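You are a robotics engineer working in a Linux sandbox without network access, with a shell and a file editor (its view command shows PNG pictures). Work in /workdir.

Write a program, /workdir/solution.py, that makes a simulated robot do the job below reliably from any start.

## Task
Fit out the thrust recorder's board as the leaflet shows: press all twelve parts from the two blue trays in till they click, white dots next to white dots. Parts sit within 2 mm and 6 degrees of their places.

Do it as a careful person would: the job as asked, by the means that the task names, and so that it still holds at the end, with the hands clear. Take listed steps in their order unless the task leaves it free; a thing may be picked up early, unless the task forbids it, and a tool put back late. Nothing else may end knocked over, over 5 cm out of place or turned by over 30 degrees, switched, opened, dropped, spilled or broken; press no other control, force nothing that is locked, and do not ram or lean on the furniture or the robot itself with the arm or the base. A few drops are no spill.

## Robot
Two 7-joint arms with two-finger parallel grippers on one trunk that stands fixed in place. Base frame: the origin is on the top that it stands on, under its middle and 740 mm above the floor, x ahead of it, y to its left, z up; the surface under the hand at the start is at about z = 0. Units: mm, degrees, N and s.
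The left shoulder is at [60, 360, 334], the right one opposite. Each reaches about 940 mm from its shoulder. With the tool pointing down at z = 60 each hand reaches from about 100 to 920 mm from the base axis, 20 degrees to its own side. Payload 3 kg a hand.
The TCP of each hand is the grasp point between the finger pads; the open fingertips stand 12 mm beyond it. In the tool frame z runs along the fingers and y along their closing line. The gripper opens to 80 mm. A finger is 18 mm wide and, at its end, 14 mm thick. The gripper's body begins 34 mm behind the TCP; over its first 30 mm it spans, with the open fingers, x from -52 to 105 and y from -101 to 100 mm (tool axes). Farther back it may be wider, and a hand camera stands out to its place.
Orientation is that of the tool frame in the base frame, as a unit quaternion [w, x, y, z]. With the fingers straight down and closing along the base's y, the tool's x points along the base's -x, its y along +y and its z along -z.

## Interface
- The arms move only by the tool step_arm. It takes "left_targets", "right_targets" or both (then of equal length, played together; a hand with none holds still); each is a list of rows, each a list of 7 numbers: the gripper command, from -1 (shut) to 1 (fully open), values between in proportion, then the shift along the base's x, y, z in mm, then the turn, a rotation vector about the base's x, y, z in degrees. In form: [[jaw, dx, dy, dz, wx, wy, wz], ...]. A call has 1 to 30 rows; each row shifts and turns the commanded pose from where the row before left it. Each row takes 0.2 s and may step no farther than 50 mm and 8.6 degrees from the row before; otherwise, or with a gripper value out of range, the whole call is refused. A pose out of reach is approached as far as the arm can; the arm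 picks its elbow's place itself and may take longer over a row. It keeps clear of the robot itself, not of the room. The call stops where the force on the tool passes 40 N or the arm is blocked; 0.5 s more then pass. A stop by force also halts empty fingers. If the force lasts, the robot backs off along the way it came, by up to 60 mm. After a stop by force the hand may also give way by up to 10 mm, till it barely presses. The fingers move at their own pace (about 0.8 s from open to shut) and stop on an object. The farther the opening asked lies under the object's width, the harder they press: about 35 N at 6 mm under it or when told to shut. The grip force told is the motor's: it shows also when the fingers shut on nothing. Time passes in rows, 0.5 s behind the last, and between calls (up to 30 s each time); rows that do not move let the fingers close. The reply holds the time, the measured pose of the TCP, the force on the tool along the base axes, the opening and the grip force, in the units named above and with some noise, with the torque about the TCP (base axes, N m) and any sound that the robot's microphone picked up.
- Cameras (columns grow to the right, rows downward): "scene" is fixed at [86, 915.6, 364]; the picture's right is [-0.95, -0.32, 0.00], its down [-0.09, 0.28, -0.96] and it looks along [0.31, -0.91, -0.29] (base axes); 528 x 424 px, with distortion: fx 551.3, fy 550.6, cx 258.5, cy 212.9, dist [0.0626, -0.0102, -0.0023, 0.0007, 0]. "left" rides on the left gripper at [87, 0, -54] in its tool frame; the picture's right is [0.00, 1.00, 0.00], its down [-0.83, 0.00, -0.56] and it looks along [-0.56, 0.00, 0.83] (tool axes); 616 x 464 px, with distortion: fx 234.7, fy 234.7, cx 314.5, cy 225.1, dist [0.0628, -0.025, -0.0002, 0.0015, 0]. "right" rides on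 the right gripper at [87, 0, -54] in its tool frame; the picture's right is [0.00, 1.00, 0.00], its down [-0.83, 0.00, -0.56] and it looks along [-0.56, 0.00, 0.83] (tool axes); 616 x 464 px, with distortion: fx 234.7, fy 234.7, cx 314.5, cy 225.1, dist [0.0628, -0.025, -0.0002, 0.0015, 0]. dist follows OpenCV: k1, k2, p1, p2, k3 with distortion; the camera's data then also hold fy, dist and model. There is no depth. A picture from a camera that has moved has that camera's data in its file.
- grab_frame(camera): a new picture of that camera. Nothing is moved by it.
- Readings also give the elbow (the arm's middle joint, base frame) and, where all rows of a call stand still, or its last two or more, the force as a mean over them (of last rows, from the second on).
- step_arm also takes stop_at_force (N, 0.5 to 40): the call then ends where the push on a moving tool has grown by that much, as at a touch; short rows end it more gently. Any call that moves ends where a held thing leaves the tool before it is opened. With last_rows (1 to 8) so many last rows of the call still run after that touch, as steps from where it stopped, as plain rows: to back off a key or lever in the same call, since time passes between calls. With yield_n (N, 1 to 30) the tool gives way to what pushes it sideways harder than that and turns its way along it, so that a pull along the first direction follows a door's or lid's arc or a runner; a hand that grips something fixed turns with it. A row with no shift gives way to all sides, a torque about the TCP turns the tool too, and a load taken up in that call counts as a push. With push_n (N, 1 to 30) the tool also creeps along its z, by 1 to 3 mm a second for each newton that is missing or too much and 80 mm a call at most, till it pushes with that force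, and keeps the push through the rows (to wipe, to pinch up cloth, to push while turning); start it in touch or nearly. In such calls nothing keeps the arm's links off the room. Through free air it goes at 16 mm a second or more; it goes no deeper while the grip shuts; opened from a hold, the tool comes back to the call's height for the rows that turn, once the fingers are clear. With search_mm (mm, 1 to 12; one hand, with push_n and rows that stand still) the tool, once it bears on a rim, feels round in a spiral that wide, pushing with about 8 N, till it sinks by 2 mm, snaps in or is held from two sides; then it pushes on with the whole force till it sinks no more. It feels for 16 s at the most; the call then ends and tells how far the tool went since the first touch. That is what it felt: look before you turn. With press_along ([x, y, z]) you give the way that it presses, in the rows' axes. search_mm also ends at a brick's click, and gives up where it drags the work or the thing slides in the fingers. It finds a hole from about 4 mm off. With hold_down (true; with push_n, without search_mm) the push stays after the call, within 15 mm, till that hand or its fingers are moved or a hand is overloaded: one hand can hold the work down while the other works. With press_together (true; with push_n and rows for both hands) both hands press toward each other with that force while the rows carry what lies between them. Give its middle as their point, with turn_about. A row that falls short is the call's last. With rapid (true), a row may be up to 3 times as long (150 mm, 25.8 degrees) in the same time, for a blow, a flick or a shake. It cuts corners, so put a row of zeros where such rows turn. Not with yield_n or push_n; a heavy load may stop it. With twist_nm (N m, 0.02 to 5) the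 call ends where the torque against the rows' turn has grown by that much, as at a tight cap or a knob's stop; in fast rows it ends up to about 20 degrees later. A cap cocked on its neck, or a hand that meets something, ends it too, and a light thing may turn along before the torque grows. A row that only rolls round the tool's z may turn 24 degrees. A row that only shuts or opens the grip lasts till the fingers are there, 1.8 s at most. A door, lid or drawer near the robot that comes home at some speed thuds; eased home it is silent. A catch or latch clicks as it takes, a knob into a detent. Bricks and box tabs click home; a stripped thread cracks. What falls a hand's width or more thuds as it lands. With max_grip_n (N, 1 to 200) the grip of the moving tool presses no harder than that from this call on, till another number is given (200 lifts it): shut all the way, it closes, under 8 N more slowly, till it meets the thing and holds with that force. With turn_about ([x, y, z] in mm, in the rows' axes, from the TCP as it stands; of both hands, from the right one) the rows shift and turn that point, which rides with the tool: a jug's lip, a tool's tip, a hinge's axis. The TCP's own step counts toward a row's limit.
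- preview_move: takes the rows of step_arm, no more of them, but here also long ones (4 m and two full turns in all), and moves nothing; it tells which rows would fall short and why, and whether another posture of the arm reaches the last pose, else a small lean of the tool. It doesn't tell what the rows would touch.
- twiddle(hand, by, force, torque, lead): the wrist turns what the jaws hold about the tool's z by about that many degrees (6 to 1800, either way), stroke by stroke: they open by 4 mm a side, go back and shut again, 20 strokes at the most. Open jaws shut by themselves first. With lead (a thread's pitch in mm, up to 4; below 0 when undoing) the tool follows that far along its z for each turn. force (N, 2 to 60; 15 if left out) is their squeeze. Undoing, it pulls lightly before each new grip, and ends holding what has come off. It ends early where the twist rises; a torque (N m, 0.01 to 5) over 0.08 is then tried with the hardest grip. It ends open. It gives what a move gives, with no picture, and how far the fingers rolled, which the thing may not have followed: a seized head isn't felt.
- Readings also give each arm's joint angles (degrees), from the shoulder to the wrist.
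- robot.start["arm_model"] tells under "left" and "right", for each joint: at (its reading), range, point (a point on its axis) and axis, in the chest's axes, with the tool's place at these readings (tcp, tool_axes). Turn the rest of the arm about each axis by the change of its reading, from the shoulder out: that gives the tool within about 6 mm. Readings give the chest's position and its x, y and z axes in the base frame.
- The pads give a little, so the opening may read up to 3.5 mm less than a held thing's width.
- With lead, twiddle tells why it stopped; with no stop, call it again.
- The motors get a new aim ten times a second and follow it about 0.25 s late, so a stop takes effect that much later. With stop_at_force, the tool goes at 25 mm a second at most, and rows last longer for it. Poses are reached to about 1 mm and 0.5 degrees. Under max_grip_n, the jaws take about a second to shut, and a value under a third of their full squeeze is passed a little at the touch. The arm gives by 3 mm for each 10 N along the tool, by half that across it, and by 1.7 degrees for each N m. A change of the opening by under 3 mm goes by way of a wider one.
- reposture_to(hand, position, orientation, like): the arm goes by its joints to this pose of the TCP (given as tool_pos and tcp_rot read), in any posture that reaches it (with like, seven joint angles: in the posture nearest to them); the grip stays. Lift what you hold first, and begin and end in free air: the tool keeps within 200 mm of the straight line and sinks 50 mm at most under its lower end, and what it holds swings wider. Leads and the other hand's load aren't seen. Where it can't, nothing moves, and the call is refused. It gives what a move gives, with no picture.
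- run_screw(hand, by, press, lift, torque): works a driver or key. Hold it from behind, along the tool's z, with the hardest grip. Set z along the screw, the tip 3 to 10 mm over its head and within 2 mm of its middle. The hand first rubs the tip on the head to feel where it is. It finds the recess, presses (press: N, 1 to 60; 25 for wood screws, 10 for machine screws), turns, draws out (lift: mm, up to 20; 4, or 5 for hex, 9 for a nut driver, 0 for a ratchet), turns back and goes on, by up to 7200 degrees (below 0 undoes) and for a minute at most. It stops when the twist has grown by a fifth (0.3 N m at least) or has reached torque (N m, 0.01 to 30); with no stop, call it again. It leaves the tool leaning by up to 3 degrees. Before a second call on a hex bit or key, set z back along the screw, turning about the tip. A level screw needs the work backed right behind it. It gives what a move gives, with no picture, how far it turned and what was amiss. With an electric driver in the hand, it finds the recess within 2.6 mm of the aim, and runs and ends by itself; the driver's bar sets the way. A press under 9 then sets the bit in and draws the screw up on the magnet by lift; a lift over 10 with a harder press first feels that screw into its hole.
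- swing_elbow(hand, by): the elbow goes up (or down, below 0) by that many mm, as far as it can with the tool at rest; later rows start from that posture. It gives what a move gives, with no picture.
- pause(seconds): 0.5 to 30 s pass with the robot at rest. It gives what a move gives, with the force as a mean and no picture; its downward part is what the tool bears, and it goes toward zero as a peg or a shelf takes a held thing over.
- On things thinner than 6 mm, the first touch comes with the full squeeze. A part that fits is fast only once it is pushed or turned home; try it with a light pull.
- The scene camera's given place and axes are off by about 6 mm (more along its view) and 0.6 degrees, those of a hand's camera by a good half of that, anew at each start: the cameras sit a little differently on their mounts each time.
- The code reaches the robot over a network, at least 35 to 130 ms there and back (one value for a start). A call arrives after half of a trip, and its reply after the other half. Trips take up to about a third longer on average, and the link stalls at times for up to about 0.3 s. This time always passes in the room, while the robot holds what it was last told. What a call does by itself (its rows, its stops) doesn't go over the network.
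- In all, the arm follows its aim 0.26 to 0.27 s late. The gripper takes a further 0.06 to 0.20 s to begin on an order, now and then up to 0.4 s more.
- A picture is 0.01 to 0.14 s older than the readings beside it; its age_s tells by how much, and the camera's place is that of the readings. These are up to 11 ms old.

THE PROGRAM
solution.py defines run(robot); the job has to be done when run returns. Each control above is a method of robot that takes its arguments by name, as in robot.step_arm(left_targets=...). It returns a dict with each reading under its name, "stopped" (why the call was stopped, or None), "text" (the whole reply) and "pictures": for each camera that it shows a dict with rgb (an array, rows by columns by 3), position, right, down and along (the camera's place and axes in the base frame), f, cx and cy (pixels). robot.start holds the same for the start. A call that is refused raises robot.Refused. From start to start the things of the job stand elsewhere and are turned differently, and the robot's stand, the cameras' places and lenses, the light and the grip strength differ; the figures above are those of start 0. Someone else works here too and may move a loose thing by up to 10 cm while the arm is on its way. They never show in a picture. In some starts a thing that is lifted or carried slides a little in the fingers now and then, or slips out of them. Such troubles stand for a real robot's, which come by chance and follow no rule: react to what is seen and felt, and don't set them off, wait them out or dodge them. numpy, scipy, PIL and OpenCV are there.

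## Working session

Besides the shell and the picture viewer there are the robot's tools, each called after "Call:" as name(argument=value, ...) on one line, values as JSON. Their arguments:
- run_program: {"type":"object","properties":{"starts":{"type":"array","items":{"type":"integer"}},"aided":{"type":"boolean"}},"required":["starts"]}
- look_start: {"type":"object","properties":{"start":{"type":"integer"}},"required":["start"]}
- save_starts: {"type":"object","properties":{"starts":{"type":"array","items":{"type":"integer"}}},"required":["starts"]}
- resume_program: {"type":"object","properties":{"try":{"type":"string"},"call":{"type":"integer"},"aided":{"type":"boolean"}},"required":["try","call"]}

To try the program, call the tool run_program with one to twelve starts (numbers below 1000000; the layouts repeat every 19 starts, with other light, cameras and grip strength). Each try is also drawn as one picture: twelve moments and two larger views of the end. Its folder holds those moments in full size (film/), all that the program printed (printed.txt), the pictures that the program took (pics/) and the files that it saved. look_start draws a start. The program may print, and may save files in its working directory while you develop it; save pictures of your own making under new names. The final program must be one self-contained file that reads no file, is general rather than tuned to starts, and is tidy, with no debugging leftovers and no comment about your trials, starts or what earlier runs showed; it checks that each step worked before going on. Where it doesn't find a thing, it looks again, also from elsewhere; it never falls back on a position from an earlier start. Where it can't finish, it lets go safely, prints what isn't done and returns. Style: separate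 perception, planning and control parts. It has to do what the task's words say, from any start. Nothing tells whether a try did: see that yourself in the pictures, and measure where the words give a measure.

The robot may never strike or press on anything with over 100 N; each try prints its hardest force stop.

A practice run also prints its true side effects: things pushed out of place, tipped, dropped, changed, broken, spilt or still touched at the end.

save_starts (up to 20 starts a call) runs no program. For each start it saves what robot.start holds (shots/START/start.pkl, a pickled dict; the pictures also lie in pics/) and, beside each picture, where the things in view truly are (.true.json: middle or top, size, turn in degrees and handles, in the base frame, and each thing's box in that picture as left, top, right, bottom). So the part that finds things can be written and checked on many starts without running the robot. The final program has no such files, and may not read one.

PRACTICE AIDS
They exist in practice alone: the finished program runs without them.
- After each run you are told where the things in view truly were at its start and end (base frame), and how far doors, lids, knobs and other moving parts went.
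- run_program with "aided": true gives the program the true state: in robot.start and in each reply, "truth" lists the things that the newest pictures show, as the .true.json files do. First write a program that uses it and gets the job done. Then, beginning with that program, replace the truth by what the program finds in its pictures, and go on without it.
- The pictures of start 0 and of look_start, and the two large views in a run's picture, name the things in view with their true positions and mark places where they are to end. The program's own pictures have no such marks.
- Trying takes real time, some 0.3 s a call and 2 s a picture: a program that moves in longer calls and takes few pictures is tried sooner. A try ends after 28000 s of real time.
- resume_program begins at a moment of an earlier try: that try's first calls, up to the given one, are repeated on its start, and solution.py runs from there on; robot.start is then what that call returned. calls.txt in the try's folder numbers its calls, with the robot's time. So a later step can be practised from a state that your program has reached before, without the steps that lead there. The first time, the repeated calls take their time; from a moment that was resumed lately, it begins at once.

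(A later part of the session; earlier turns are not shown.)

```bash
cd /workdir; ls; wc -l src/*; ls runs | tail -30
```

```text
__pycache__
dev
pics
runs
shots
solution.py
src
src015
src017
src019
src020
src021
start0
    92 src/a_head.py
    86 src/b_shape.py
   173 src/c_things.py
   226 src/d_view.py
   157 src/e_board.py
   249 src/f_parts.py
   138 src/g_survey.py
    77 src/l_links.py
   374 src/m_room.py
    78 src/n_sight.py
   125 src/o_holds.py
   170 src/p_plans.py
   302 src/r_arm.py
   203 src/s_scout.py
   302 src/t_job.py
  2752 total
019_start65
019_start66
019_start68
019_start70
019_start74
019_start75
020_start78
020_start79
020_start80
020_start82
020_start85
020_start86
020_start87
020_start88
020_start89
020_start90
020_start91
020_start92
021_start102
021_start104
021_start105
021_start106
021_start107
021_start108
021_start109
021_start95
021_start96
021_start97
021_start98
021_start99
```

```bash
cd /workdir; cat src/t_job.py
```

```text
# ======================================================================================================================
# Control: the job
# ======================================================================================================================

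# For each kind: how high over its seat it meets the socket, the step to press by and the most force. Under the knob
# there is a push button, so it gets the lightest touch.
PRESSES = {kind: (SHAFT_Z - kind.seat_z, .8, 6.) if kind is KNOB else (PIN_LENGTH, 1.2, 19.) for kind in KINDS}


class Fitter:
    """Fits the parts in the leaflet's order."""

    MOST_STEPS = 20  # for one socket
    HOVER_Z = 46.
    # For each new grip on a part, the presses to try: whether it is taken to have slid sideways, and the aim's offset.
    AIMS = (((False, 0, 0), (True, 0, 0), (False, 0, 0)),
            ((False, 0, 0), (False, 1.5, 0), (False, -1.5, 0)),
            ((False, 0, 0), (False, 0, 1.2), (False, 0, -1.2)))

    def __init__(self, robot):
        self.robot, self.scene = robot, Scene()
        self.hands = Hands(robot, self.scene)
        self.scout = Scout(self.hands, self.scene)
        self.failed_tools = []
        self.steps, self.misses = collections.Counter(), collections.Counter()

    def waiting(self):
        return [socket for socket in SOCKETS if socket not in self.scene.seated]

    def work(self):
        """Goes on step by step. After a setback, or if a part is heard to pop out, it first takes stock."""
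        self.hands.rise()
        must_take_stock = True
        while True:
            label = self.waiting()[0].label if self.waiting() else 'the last look'
            self.steps[label] += 1
            if self.steps[label] > self.MOST_STEPS:
                raise Setback(f'giving up on {label}')
            try:
                if must_take_stock or self.hands.sounds['pop']:
                    self.take_stock()
                    must_take_stock = False
                if self.waiting():
                    self.advance(self.waiting()[0])
                else:
                    self.inspect()
                    self.hands.park_both()
                    return
            except (Setback, self.robot.Refused) as setback:
                print(f'{label}: {setback}')
                must_take_stock = True

    def take_stock(self):
        self.make_safe()
        if not self.scout.has_bearings:
            self.scout.get_bearings()
        if self.hands.sounds['pop']:
            self.inspect()
        self.scout.survey()

    def inspect(self):
        """Makes sure that all the parts that went in still are."""
        arm, pops = self.hands.engage(self.hands.active), self.hands.sounds['pop']
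        views = self.scout.views_of_board(arm.name)
        for socket in list(self.scene.seated):
            self.check_seated(arm, socket, views, not pops)
        self.hands.sounds['pop'] -= pops

    def advance(self, socket):
        """Seats a part, or else brings it a step nearer to that."""
        part = self.scout.find(socket.kind)
        if self.scene.is_at_seat(part.kind, part.pose, socket) and not self.misses[socket] % 2:
            self.misses[socket] += 1
            self.scene.parts.remove(part)
            self.scene.seated.append(socket)
            self.check_seated(self.hands.engage(self.hands.active), socket, part.views, False)
            return
        is_upright = upper_side(part.kind, part.pose)[2] > .7
        main = self.try_directly if is_upright else self.try_by_handover
        for _ in range(2):
            if not stands_on_edge(part) and (main(part, socket) or self.try_moving(part)) or self.try_dragging(part):
                return
            self.failed_tools.clear()
            self.hands.park_both()
        raise Setback(f'there is no way to take the {part.kind.name}')

    def can_reach(self, hand, tool, *later):
        """Whether a hand has not yet failed at a pose, and can come down to it and to the later poses."""
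        gaps = [tool.twist_to(other) for name, other in self.failed_tools if name == hand]
        return (all(norm(gap[:3]) > 2.5 or norm(gap[3:]) > 10 for gap in gaps)
                and all(self.hands.reaches(hand, *way_down(pose)) for pose in (tool, *later)))

    def get_above(self, hand, tool, opening):
        """Takes a hand, open so far, to just short of a pose; tells whether there was a way."""
        arm = self.hands.engage(hand)
        arm.set_opening(opening)
        self.failed_tools.append((hand, tool))
        return self.hands.try_travel(arm, *way_down(tool))

    def try_directly(self, part, socket):
        for hand, hold, end in direct_plans(self.scene, part, socket, self.hands.active):
            tool = part.pose @ hold.tool
            if self.can_reach(hand, tool, end) and self.get_above(hand, tool, hold.opening):
                self.seat(self.pick(hand, part, hold), socket)
                return True
        return False

    def try_by_handover(self, part, socket):
        for hand, giver, taker, meeting, ends in handover_plans(self.scene, part, socket):
            other, tool = self.hands.arms[other_hand(hand)], part.pose @ giver.tool
            if (self.can_reach(hand, tool) and all(self.can_reach(other.name, end) for end in ends)
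                    and self.hands.reaches(hand, meeting @ giver.tool, meeting @ giver.tool @ BACK_OFF)
                    and self.hands.reaches(other.name, meeting @ taker.tool @ STAND_OFF, meeting @ taker.tool)
                    and self.get_above(hand, tool, giver.opening)):
                self.hand_over(self.pick(hand, part, giver), other, taker, meeting)
                if seat_choices(self.scene, socket, other.name, other.load.grip, taker.letting_go):
                    self.seat(other, socket)
                else:
                    self.put_down(other)
                return True
        return False

    def try_moving(self, part):
        for hand, hold in move_plans(self.scene, part):
            tool = part.pose @ hold.tool
            rests = itertools.islice(resting_tools(self.scene, hand, tool, part.kind, hold.tool.inv(), hold), 0, 8, 2)
            if (self.can_reach(hand, tool) and any(self.can_reach(hand, rest) for rest in rests)
                    and self.get_above(hand, tool, hold.opening)):
                self.put_down(self.pick(hand, part, hold))
                return True
        return False

    def try_dragging(self, part):
        for hand, opening, tool, shift in drag_plans(self.scene, part):
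            if self.can_reach(hand, tool) and self.get_above(hand, tool, opening):
                self.drag(self.hands.arms[hand], part, part.pose.inv() @ tool, shift)
                self.scout.survey()
                return True
        return False

    def pick(self, hand, part, hold):
        """Takes the part that the hand is above. If a finger lands on something, it comes in a little to one side."""
        arm = self.hands.arms[hand]
        for aside in (0, 1.3, -1.3):
            self.scout.confirm(part, arm)
            if arm.ease_in(part.pose @ hold.tool @ Pose(aside * Y), -Z, 12., 5.) < 2:
                arm.grip(part.kind, part.pose, hold)
                arm.load.origins.append(arm.pose)
                self.scene.parts.remove(part)
                self.failed_tools.pop()
                arm.leave()
                return arm
            arm.follow(approach(part.pose @ hold.tool), 14., 2)
        raise Setback(f'the fingers met something above the {part.kind.name}')

    def drag(self, arm, part, touch, shift):
        """Sets the fingertips on the part that the hand is above, at a pose in its frame, and draws it along."""
        self.scout.confirm(part, arm)
        arm.ease_in((part.pose @ touch).shifted(-3 * Z), -Z, 12., 3.)
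        arm.rub(shift, 5.)
        arm.leave()

    def hand_over(self, one, other, taker, meeting):
        """One hand holds its part up at the meeting pose, and the other takes it by the top."""
        tool = meeting @ one.load.grip.inv()
        if not self.hands.try_travel(one, tool, tool @ BACK_OFF):
            raise Setback(f'the {one.name} hand cannot hold the {one.load.kind.name} out')
        givers_view = self.scout.check_grip(one).unmasked()
        kind, pose = one.load.kind, one.pose @ one.load.grip
        other.set_opening(taker.opening + 2)
        views = self.scout.views_of_offered(other, pose @ taker.tool)
        pose, facing, dot = fit_offered(kind, givers_view, views, pose)
        if kind.key == 360 and dot < 250:
            raise Setback(f'the {kind.name} does not show its dot to the {other.name} hand')
        tool = pose @ taker.tool
        if other.ease_in(tool, tool.R[:, 2], 8., 3.) > 2.5:
            raise Setback(f'the {other.name} hand met something before the {kind.name}')
        other.grip(kind, pose, taker)
        other.load.grip = other.load.grip @ facing
        one.release(8)
        one.follow([one.pose @ BACK_OFF], 15.)
        other.play(other.still(1))
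        self.hands.engage(other.name)

    def hover(self, arm, socket):
        """Brings the held part over its socket. Gives the seat, in the board's frame, that it is lined up with."""
        scene, load = self.scene, arm.load
        for _, seat in seat_choices(scene, socket, arm.name, load.grip, load.hold.letting_go, arm.pose)[:6]:
            goal = scene.board @ seat
            if self.hands.try_travel(arm, goal.at_height(self.HOVER_Z) @ load.grip.inv(), goal @ load.grip.inv()):
                return seat
        raise Setback(f'the {load.kind.name} cannot be brought to its socket as it is held')

    def line_up(self, arm, socket, is_sideways):
        """Hovers till one view shows both the part and the board where they are taken to be. Gives the seat."""
        for _ in range(5):
            seat = self.hover(arm, socket)
            planned = self.scene.board @ seat @ arm.load.grip.inv()
            if not self.scout.follow_board(self.scout.check_grip(arm, is_sideways)):
                self.scout.spot_board(self.scout.view_from(arm.name, overhead_poses(self.scene.board.p[1])))
                continue
            change = planned.twist_to(self.scene.board @ seat @ arm.load.grip.inv())
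            if norm(change[:3]) < 3 and norm(change[3:]) < 3:
                return seat
        raise Setback(f'the {socket.kind.name} could not be lined up with its socket')

    def seat(self, arm, socket):
        """Presses the held part home. If it misses, it is lined up anew; after a new grip also a little to one side."""
        kind, load, taken = socket.kind, arm.load, arm.load.grip.p
        for is_sideways, along, across in self.AIMS[self.misses[socket] % len(self.AIMS)]:
            load.grip = Pose(taken, load.grip.R)
            seat = self.line_up(arm, socket, is_sideways)
            goal = self.scene.board @ seat @ load.grip.inv()
            has_clicked, _ = arm.press(goal.shifted(rot(Z * yaw_of(goal)) @ [along, across, 0]), *PRESSES[kind])
            if has_clicked or arm.is_held_down():
                self.scene.seated.append(socket)
                self.check_seated(arm, socket, [self.let_go_of_seated(arm, socket)], has_clicked)
                return
            arm.follow([arm.pose.at_height(goal.p[2] + self.HOVER_Z - kind.seat_z)], 8.)
        self.misses[socket] += 1
        raise Setback(f'the {kind.name} does not go in as it is held')

    def let_go_of_seated(self, arm, socket, turns_left=2):
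        """Lets go of a part in its socket and gives a view of it. The buzzer's socket has play: it may need turning."""
        hold, tool, seat = arm.load.hold, arm.pose, self.scene.board @ socket.seat
        arm.release()
        arm.leave()
        view = self.scout.plain(arm.look())
        spin = buzzer_spin(view, seat) if socket.kind is BUZZER and turns_left else 0
        if 4 < abs(spin) < 25 and arm.ease_in(tool, -Z, 12., 5.) < 2:
            arm.grip(BUZZER, seat, hold)
            arm.move([seat @ Pose(R=rot(-Z * spin)) @ seat.inv() @ arm.pose], 5., 2)
            return self.let_go_of_seated(arm, socket, turns_left - 1)
        return view

    def check_seated(self, arm, socket, views, has_clicked):
        """A part counts as home by two of three signs: it clicked, it is seen there, it is felt at the right height."""
        is_seen = self.scout.sees_seated(arm.name, socket, views)
        if not (has_clicked and is_seen):
            clicks_now, height = self.push_home(arm, socket)
            if (has_clicked or clicks_now) + is_seen + (abs(height) < 1) < 2:
                self.scene.seated.remove(socket)
                raise Setback(f'the {socket.kind.name} has not stayed in its socket')

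    def push_home(self, arm, socket):
        """Presses on the part in a socket with the shut fingertips. Tells whether it clicked and how high it stands."""
        kind = socket.kind
        arm.set_opening(0)
        for tool in pushing_tools(self.scene, socket, arm.name, kind.seat_z + kind.height_in_the_middle):
            if self.hands.try_travel(arm, *way_down(tool)):
                outcome = arm.press(tool, *PRESSES[kind])
                arm.leave()
                return outcome
        return False, np.inf

    def put_down(self, arm):
        """Lowers the held part till it touches the table or a tray, at a place with room round it, and lets it go."""
        self.hands.engage(arm.name)
        load = arm.load
        goals = resting_tools(self.scene, arm.name, arm.pose, load.kind, load.grip, load.hold)
        if not any(self.hands.try_travel(arm, *way_down(goal)) for goal in itertools.chain(goals, load.origins)):
            raise Setback(f'there is no room to put the {load.kind.name} down')
        self.scout.check_grip(arm)
        arm.follow([arm.pose.shifted(-26 * unit(Z - arm.pose.R[:, 2]))], 15.)
        arm.feel(-24 * Z, 3.)
        self.scene.parts.insert(0, Part((load.kind,), (arm.pose @ load.grip)(load.kind.shape.middle)))
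        arm.release(2)
        arm.leave()

    def make_safe(self):
        """Draws the hands back from whatever they are at, puts down what they hold and parks them."""
        arms = sorted(self.hands.arms.values(), key=lambda arm: arm.load is not None)
        for arm, other in zip(arms, arms[::-1]):
            if arm.body.at(arm.pose).gap(other.body.at(other.pose), 40.) < 40:
                arm.follow([arm.pose @ Pose(-90 * Z)], 15.)
            elif arm.body.at(arm.pose).bottom() < self.HOVER_Z - 8:
                arm.leave()
        for arm in arms:
            if arm.load:
                self.put_down(arm)
        self.hands.park_both()

    def give_up(self):
        for _ in range(3):
            try:
                self.make_safe()
                return
            except (Setback, self.robot.Refused) as setback:
                print(f'while letting go: {setback}')


def run(robot):
    fitter = Fitter(robot)
    try:
        fitter.work()
    except (Setback, robot.Refused) as setback:
        print(setback)
        fitter.give_up()
    left = [socket.label for socket in fitter.waiting()]
    print(f'not done: {", ".join(left)}' if left else 'all twelve parts are in')
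```

```bash
cd /workdir; cat src/a_head.py src/b_shape.py src/c_things.py
```

```text
"""Fits out the thrust recorder's board: finds the twelve parts, turns them pins-down and presses them in.

The file has four parts: knowledge of the things, perception, planning and control. Units are mm, degrees and N.
"""
import collections
import copy
import functools
import itertools

import cv2
import numpy as np
from scipy.optimize import least_squares
from scipy.spatial.transform import Rotation

# ======================================================================================================================
# Geometry
# ======================================================================================================================

X, Y, Z = np.eye(3)


def first(pair):
    return pair[0]


def rot(vector):
    """Rotation matrix of a rotation vector in degrees."""
    return cv2.Rodrigues(np.radians(np.asarray(vector, float)))[0]


def rotvec(matrix):
    """Rotation vector, in degrees, of a rotation matrix."""
    return Rotation.from_matrix(matrix).as_rotvec(degrees=True)


def norm(vector):
    return float(np.linalg.norm(vector))


def unit(vector):
    return np.asarray(vector, float) / max(norm(vector), 1e-9)


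def angle_between(a, b):
    return float(np.degrees(np.arccos(np.clip(unit(a) @ unit(b), -1, 1))))


def heading(vector):
    """Direction of a vector as seen from above."""
    return float(np.degrees(np.arctan2(vector[1], vector[0])))


def wrap(angle):
    return (angle + 180) % 360 - 180


def skew(v):
    return np.array([[0, -v[2], v[1]], [v[2], 0, -v[0]], [-v[1], v[0], 0.]])


def least_turn(a, b):
    """The smallest rotation that takes direction a to direction b."""
    return rot(unit(np.cross(a, b)) * angle_between(a, b))


class Pose:
    """A rigid placement. `a @ b` chains two of them, `a(points)` maps points."""

    def __init__(self, p=(0, 0, 0), R=np.eye(3)):
        self.p, self.R = np.array(p, float), np.array(R, float)

    def __matmul__(self, other):
        return Pose(self(other.p), self.R @ other.R)

    def __call__(self, points):
        return np.asarray(points, float) @ self.R.T + self.p

    def inv(self):
        return Pose(-self.p @ self.R, self.R.T)

    def shifted(self, shift):
        return Pose(self.p + shift, self.R)

    def nudged(self, twist):
        """Shifted by twist[:3] and turned about its own origin by twist[3:], both in the outer axes."""
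        return Pose(self.p + twist[:3], rot(twist[3:]) @ self.R)

    def twist_to(self, other):
        return np.r_[other.p - self.p, rotvec(other.R @ self.R.T)]

    def at_height(self, z):
        return Pose([self.p[0], self.p[1], z], self.R)


# ======================================================================================================================
# The things: shapes of the parts, the board and the hands
# ======================================================================================================================

class Solid:
    """A convex piece of a shape. Each face is (corners, normal, shade); faces of one shade share their colour."""

    def __init__(self, material, faces):
        self.faces = [(np.array(c, float), np.array(n, float), (material, shade)) for c, n, shade in faces]
        corners = np.vstack([face[0] for face in self.faces])
        self.low, self.high = corners.min(0), corners.max(0)

    def mark(self, material, corners, normal):
        """Paints a flat patch on one of the faces."""
        self.faces.append((np.array(corners, float), np.array(normal, float), (material, 'mark')))
        return self

    def shifted(self, shift):
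        moved = copy.copy(self)
        moved.faces = [(corners + shift, normal, shade) for corners, normal, shade in self.faces]
        moved.low, moved.high = self.low + shift, self.high + shift
        return moved


def rectangle(centre, a, b):
    return [np.add(centre, i * np.asarray(a) + j * np.asarray(b)) for i, j in ((-1, -1), (1, -1), (1, 1), (-1, 1))]


def circle(x, y, z, radius, count=12):
    turn = np.arange(count) * 2 * np.pi / count
    radius *= 1 + 3.3 / count ** 2
    return np.c_[x + radius * np.cos(turn), y + radius * np.sin(turn), np.full(count, float(z))]


def block(material, x, y, length, width, z0, z1, plain=False):
    centre, half = np.array([x, y, (z0 + z1) / 2]), np.diag([length, width, z1 - z0]) / 2
    return Solid(material, [(rectangle(centre + sign * half[k], half[k - 1], half[k - 2]), sign * np.eye(3)[k],
                             '' if plain else '-+'[sign > 0] + 'xyz'[k]) for k in range(3) for sign in (-1, 1)])


def drum(material, x, y, radius, z0, z1, count=16):
    low, high = circle(x, y, z0, radius, count), circle(x, y, z1, radius, count)
    faces = [([low[k - 1], low[k], high[k], high[k - 1]], unit(low[k - 1] + low[k] - 2 * low.mean(0)), f'side{k // 2}')
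             for k in range(count)]
    return Solid(material, faces + [(low, -Z, '-z'), (high, Z, '+z')])


class Shape:
    """A set of solids that can be drawn as a picture of shade numbers."""

    def __init__(self, solids):
        self.solids = solids
        faces = [(k, *face) for k, solid in enumerate(solids) for face in solid.faces]
        self.shades = sorted({face[3] for face in faces})
        self.materials = [shade[0] for shade in self.shades]
        self.corners = np.vstack([face[1] for face in faces])
        ends = np.cumsum([len(face[1]) for face in faces])
        self.spans = list(zip(np.r_[0, ends[:-1]], ends))
        self.solid_of = np.array([face[0] for face in faces])
        self.normals = np.array([face[2] for face in faces])
        self.offsets = np.array([face[1][0] @ face[2] for face in faces])
        self.shade_of = [self.shades.index(face[3]) + 1 for face in faces]
        self.low = np.array([solid.low for solid in solids])
        self.high = np.array([solid.high for solid in solids])
        self.bounds = np.array([self.low.min(0), self.high.max(0)])
        self.box = np.array(list(itertools.product(*self.bounds.T)))
        self.middle = self.bounds.mean(0)

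    def faces_toward(self, eye):
        """The faces that an eye at this place sees from the front, the farthest first."""
        level = np.maximum(abs(self.low[:, 2] - eye[2]), abs(self.high[:, 2] - eye[2]))
        gap = np.linalg.norm(np.maximum(0, np.maximum(self.low - eye, eye - self.high))[:, :2], axis=1)
        rank = np.argsort(np.lexsort((-gap, -level.round(1))))
        front = np.flatnonzero(self.normals @ eye > self.offsets)
        return front[np.argsort(rank[self.solid_of[front]], kind='stable')]

    def draw(self, pixels, eye, size, fine=1):
        """Shade numbers (0 for nothing) on a canvas `fine` times as fine as the pixels that the corners fall on."""
        canvas = np.zeros((size[0] * fine, size[1] * fine), np.uint8)
        points = np.round(((pixels + .5) * fine - .5) * 16).astype(np.int32)
        for face in self.faces_toward(eye):
            start, end = self.spans[face]
            cv2.fillConvexPoly(canvas, points[start:end], self.shade_of[face], cv2.LINE_8, 4)
        return canvas


# A part's frame: z up from the tips of its pins, x along its length, and its white dot toward -x, -y.
# The board's frame: z up from the table, x and y to the right and up as in the leaflet's picture from above.

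PIN_LENGTH, BUZZER_DOT = 5., np.array([-3.37, -3.13, 0])
DECK_Z, SOCKET_Z, SHAFT_Z = 18., 24.5, 36.
BOARD_SIZE = np.array([216., 146.])
TRAY_SIZE, TRAY_FLOOR_Z, TRAY_RIM_Z, TRAY_RIM_WIDTH = 220., 4., 14., 4.
FINGER_REACH, FINGER_WIDTH, FINGER_THICKNESS, FULL_OPENING = 12., 18., 14., 80.


class Kind:
    """A kind of part. `body` is the box that the fingers hold, `key` the turn after which it fits again."""

    def __init__(self, name, colour, solids, body, key=360, is_round=False, seat_z=SOCKET_Z - PIN_LENGTH):
        self.name, self.colour, self.shape = name, colour, Shape(solids)
        length, width, z0, z1 = body
        self.body = np.array([[-length / 2, -width / 2, z0], [length / 2, width / 2, z1]])
        self.key, self.is_round, self.seat_z = key, is_round, seat_z
        self.height = self.shape.bounds[1, 2]
        self.height_in_the_middle = max(solid.high[2] for solid in solids if solid.low[0] < 8 and solid.high[0] > -8)
        self.radius = norm(np.ptp(self.shape.bounds, axis=0)) / 2
        self.is_flat = z1 - z0 < 3
        self.pins = [(solid.low + solid.high) / 2 for solid in solids if solid.faces[0][2][0] == 'pin']

    def spins(self):
        """The turns about its own axis after which the part looks and fits the same."""
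        return [rot(Z * turn) for turn in range(0, 360, self.key)]

    def turn_between(self, one, two):
        return min(norm(rotvec(one.R @ spin @ two.R.T)) for spin in self.spins())

    def turn_of_outline(self, one, two):
        """As turn_between, but a round part's turn about its own axis doesn't count."""
        return angle_between(one.R[:, 2], two.R[:, 2]) if self.is_round else self.turn_between(one, two)


def pins(count, pitch, rows):
    return [block('pin', (k - (count - 1) / 2) * pitch, y, .7, .7, 0, PIN_LENGTH, plain=True)
            for k in range(count) for y in rows]


def dotted(solid, x, y, rise=0.):
    return solid.mark('dot', circle(x, y, solid.high[2] + rise, 1.75), Z)


def module(name, colour, length, width, pin_count, fittings):
    rows = (2.5 - width / 2, width / 2 - 2.5)
    solids = pins(pin_count, 2.54, rows)
    solids += [block('black', 0, y, length - 5, 2.5, PIN_LENGTH, 7.5, plain=True) for y in rows]
    solids += [dotted(block(colour, 0, 0, length - .1, width - .1, 7.5, 9.1), 2.4 - length / 2, 2.3 - width / 2)]
    solids += [block(material, x, 0, a, b, 9.1, 9.1 + rise) for material, x, a, b, rise in fittings]
    return Kind(name, colour, solids, (length, width, 7.5, 9.1))


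def buzzer_body():
    return dotted(drum('black', 0, 0, 6.8, 5.3, 14.9), *BUZZER_DOT[:2], .45).mark('metal', circle(0, 0, 15, 1.2), Z)


def plug_body():
    body = dotted(block('green', 0, 0, 20.8, 11.6, 5, 19.8), -8.1, -3.6)
    for x in (np.arange(4) - 1.5) * 5.1:
        body.mark('green', circle(x, 1.4, 19.8, 1.9), Z)
        body.mark('hole', rectangle([x, -5.8, 10.9], 1.55 * X, 2.15 * Z), -Y)
    return body


AMPLIFIER = module('amplifier', 'green', 30, 20, 9, [('black', 0, 10, 5.1, 1.6), ('tan', 10, 3.1, 6, 1.5)])
CURRENT = module('current module', 'red', 26, 18, 8, [('black', 2, 10.4, 8.2, 3.5), ('metal', 10, 3, 8, 1.8)])
CLOCK = module('clock module', 'purple', 24, 22, 7, [('metal', 2, 13.1, 11.9, 3.4)])
DISPLAY = module('display', 'teal', 42, 26, 14, [('glass', 1.6, 33.5, 15.7, 2.3)])
PROCESSOR = module('processor', 'blue', 44, 19, 15,
                   [('metal', -17.8, 8, 7.6, 3.8), ('black', 2.9, 7, 7, 1.2), ('white', 12.9, 4, 5, 2)])
RELAY = Kind('relay', 'orange', pins(3, 6.2, (-5.4, 5.4)) + [dotted(block('orange', 0, 0, 18.8, 15.4, 5.5, 20.4), -6.4, -4.9)],
             (19, 15.5, 5.5, 20.5))
BUZZER = Kind('buzzer', 'black', pins(2, 6.2, (0,)) + [buzzer_body()], (14, 14, 5, 15), is_round=True)
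PLUG = Kind('terminal plug', 'green', pins(4, 5.1, (0,)) + [plug_body()], (21, 12, 5, 20))
FUSE = Kind('fuse', 'yellow', [block('metal', x, 0, 4.7, .8, 0, 5.5, plain=True) for x in (-4.7, 4.7)]
            + [block('yellow', 0, 0, 18.3, 3.6, 5.5, 15.3), block('yellow', 0, 0, 19, 5, 15.3, 17.2)],
            (19, 5, 5.5, 17.2), key=180)
KNOB = Kind('knob', 'metal', [drum('ribs', 0, 0, 8.5, 0, 12.6), drum('cap', 0, 0, 8.1, 12.6, 14.6)],
            (17, 17, 0, 14.6), key=15, is_round=True, seat_z=26.)
KINDS = (AMPLIFIER, CURRENT, FUSE, CLOCK, PROCESSOR, RELAY, BUZZER, DISPLAY, PLUG, KNOB)


class Socket:
    """A place on the board: `shape` is what stands there, `seat` the pose of the part once it is home."""

    def __init__(self, label, kind, x, y, material=None, length=0., rows=(0,), dot=None):
        self.label, self.kind, self.seat = label, kind, Pose([x, y, kind.seat_z])
        if material is None:
            solids = [block('metal', x, y, 12, 12, DECK_Z, SOCKET_Z), drum('metal', x, y, 3, SOCKET_Z, 34.5, 12)]
        else:
            solids = [block(material, x, y + row, length, 4.85, DECK_Z, SOCKET_Z).mark(
                'gold', rectangle([x, y + row, SOCKET_Z], (length / 2 - 2.4) * X, Y), Z) for row in rows]
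        if dot:
            solids.append(Solid('white', [(circle(x - dot[0], y - dot[1], DECK_Z, 1.75), Z, 'mark')]))
        self.shape = Shape(solids)
        self.fitted = Shape([solid for solid in solids if solid.high[2] <= SOCKET_Z]
                            + [solid.shifted(self.seat.p) for solid in kind.shape.solids if solid.high[2] > 5.6])


def double_socket(label, kind, x, y):
    length, width = np.ceil(2 * kind.body[1, :2])
    return Socket(label, kind, x, y, 'black', length - 1.6, (2.5 - width / 2, width / 2 - 2.5),
                  (length / 2 + 3, width / 2 + 1))


SOCKETS = (  # in the order of the leaflet's steps
    double_socket('THRUST', AMPLIFIER, -68, 44),
    double_socket('TORQUE', AMPLIFIER, -22, 44),
    Socket('FUSE', FUSE, 70, 44, 'white', 19),
    double_socket('CURRENT', CURRENT, 24, 44),
    double_socket('CLOCK', CLOCK, -14, 0),
    double_socket('CPU', PROCESSOR, -66, 0),
    double_socket('RELAY', RELAY, 30, 0),
    Socket('BUZZER', BUZZER, -6, -44, 'black', 11.4, dot=(8, 7)),
    double_socket('DISPLAY', DISPLAY, -60, -44),
    Socket('MOTOR', PLUG, 74, 0, 'green', 20.4, dot=(13.5, 7)),
    Socket('POWER', PLUG, 74, -44, 'green', 20.4, dot=(13.5, 7)),
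    Socket('MENU', KNOB, 33, -44),
)
DECK = Shape([block('deck', 0, 0, 208, 138, 16.4, DECK_Z)])
BOARD_BASE = Shape([block('metal', 0, 0, *BOARD_SIZE, 0, DECK_Z)])
TRAY = Shape([block('tray', 0, 0, TRAY_SIZE, TRAY_SIZE, 0, TRAY_FLOOR_Z)]
             + [block('tray', *(axis * sign * (TRAY_SIZE - TRAY_RIM_WIDTH) / 2),
                      *(TRAY_SIZE - axis * (TRAY_SIZE - TRAY_RIM_WIDTH)), TRAY_FLOOR_Z, TRAY_RIM_Z)
                for axis in np.eye(2) for sign in (1, -1)])
TRAY_STANDS = (Shape([block('tray', 60 * sign, 42 * sign, 24, 9, TRAY_FLOOR_Z, 11.5) for sign in (1, -1)]),
               Shape([block('tray', 60 * sign, -42 * sign, 9, 24, TRAY_FLOOR_Z, 11.5) for sign in (1, -1)]))
LEAFLET_WIDTH, LEAFLET_DEPTH, LEAFLET_LEAN = 420., 193., Pose(R=rot(Y * 31))
LEAFLET = Shape([block('white', 90, 0, 180, LEAFLET_WIDTH, 0, 310)])


def finger_solids(opening):
    """The two fingers in the tool's frame: tip, middle and root."""
    pieces = ((0, FINGER_THICKNESS, FINGER_WIDTH, -9, FINGER_REACH), (6, 21, 20, -22, -9), (8, 28, 22, -36, -22))
    return [block('hand', 0, side * (opening / 2 + (inner + outer) / 2), width, outer - inner, z0, z1)
            for side in (-1, 1) for inner, outer, width, z0, z1 in pieces]


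HAND_SOLIDS = [block('hand', 0, 0, 42, 204, -108, -34), block('hand', -36, 0, 32, 36, -84, -37),
               block('hand', 97, 0, 36, 34, -82, -46), block('hand', 52, 0, 60, 12, -102, -70)]
WRIST_SOLIDS = [block('hand', 0, 0, 100, 100, -270, -108)]


class Paint:
    """How a material looks: its usual colour, how much shading changes it, and how much white glare it may add."""

    def __init__(self, colour, shading=.25, glare=.05, tint=.07):
        self.colour = np.array(colour, np.float32)
        spread = shading ** 2 * np.outer(colour, colour) + glare ** 2 + np.diag((tint * self.colour) ** 2 + .015 ** 2)
        self.root = np.linalg.cholesky(np.linalg.inv(spread)).astype(np.float32)

    def likelihood(self, image):
        return np.exp(-.5 * (((image - self.colour) @ self.root) ** 2).sum(-1)) * np.prod(np.diag(self.root)) / 15.75


WOOD_HUE = np.float32([1.32, 1, .65])
PAINTS = {
    'white': Paint((.9, .88, .85), .2, .02, .05), 'dot': Paint((.9, .88, .85), .25, .02, .05),
    'metal': Paint((.74, .71, .7), .1, .24, .04),
    'cap': Paint((.71, .68, .64), .05, .22, .03), 'ribs': Paint((.33, .28, .23), .3, .05, .2),
    'black': Paint((.22, .21, .2), .05, .08, .07), 'glass': Paint((.16, .16, .17), .05, .12, .03),
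    'pin': Paint((.5, .42, .28), .35, .07, .15), 'hole': Paint((.18, .27, .18), .4, .04, .12),
    'gold': Paint((.36, .33, .24), .33, .07, .2), 'tan': Paint((.64, .53, .35), .19, .04, .04),
    'green': Paint((.29, .54, .33), .2, .08, .05), 'red': Paint((.62, .27, .25), .2, .15, .03),
    'blue': Paint((.26, .34, .59), .17, .08, .03), 'purple': Paint((.39, .29, .49), .15, .09, .05),
    'teal': Paint((.27, .5, .49), .23, .13, .03), 'orange': Paint((.84, .44, .24), .24, .1, .03),
    'yellow': Paint((.86, .72, .23), .25, .13, .03), 'deck': Paint((.47, .32, .22), .2, .06, .04),
    'tray': Paint((.52, .64, .73), .2, .07, .02), 'wood': Paint((.62, .47, .31), .2, .05, .02),
}
```

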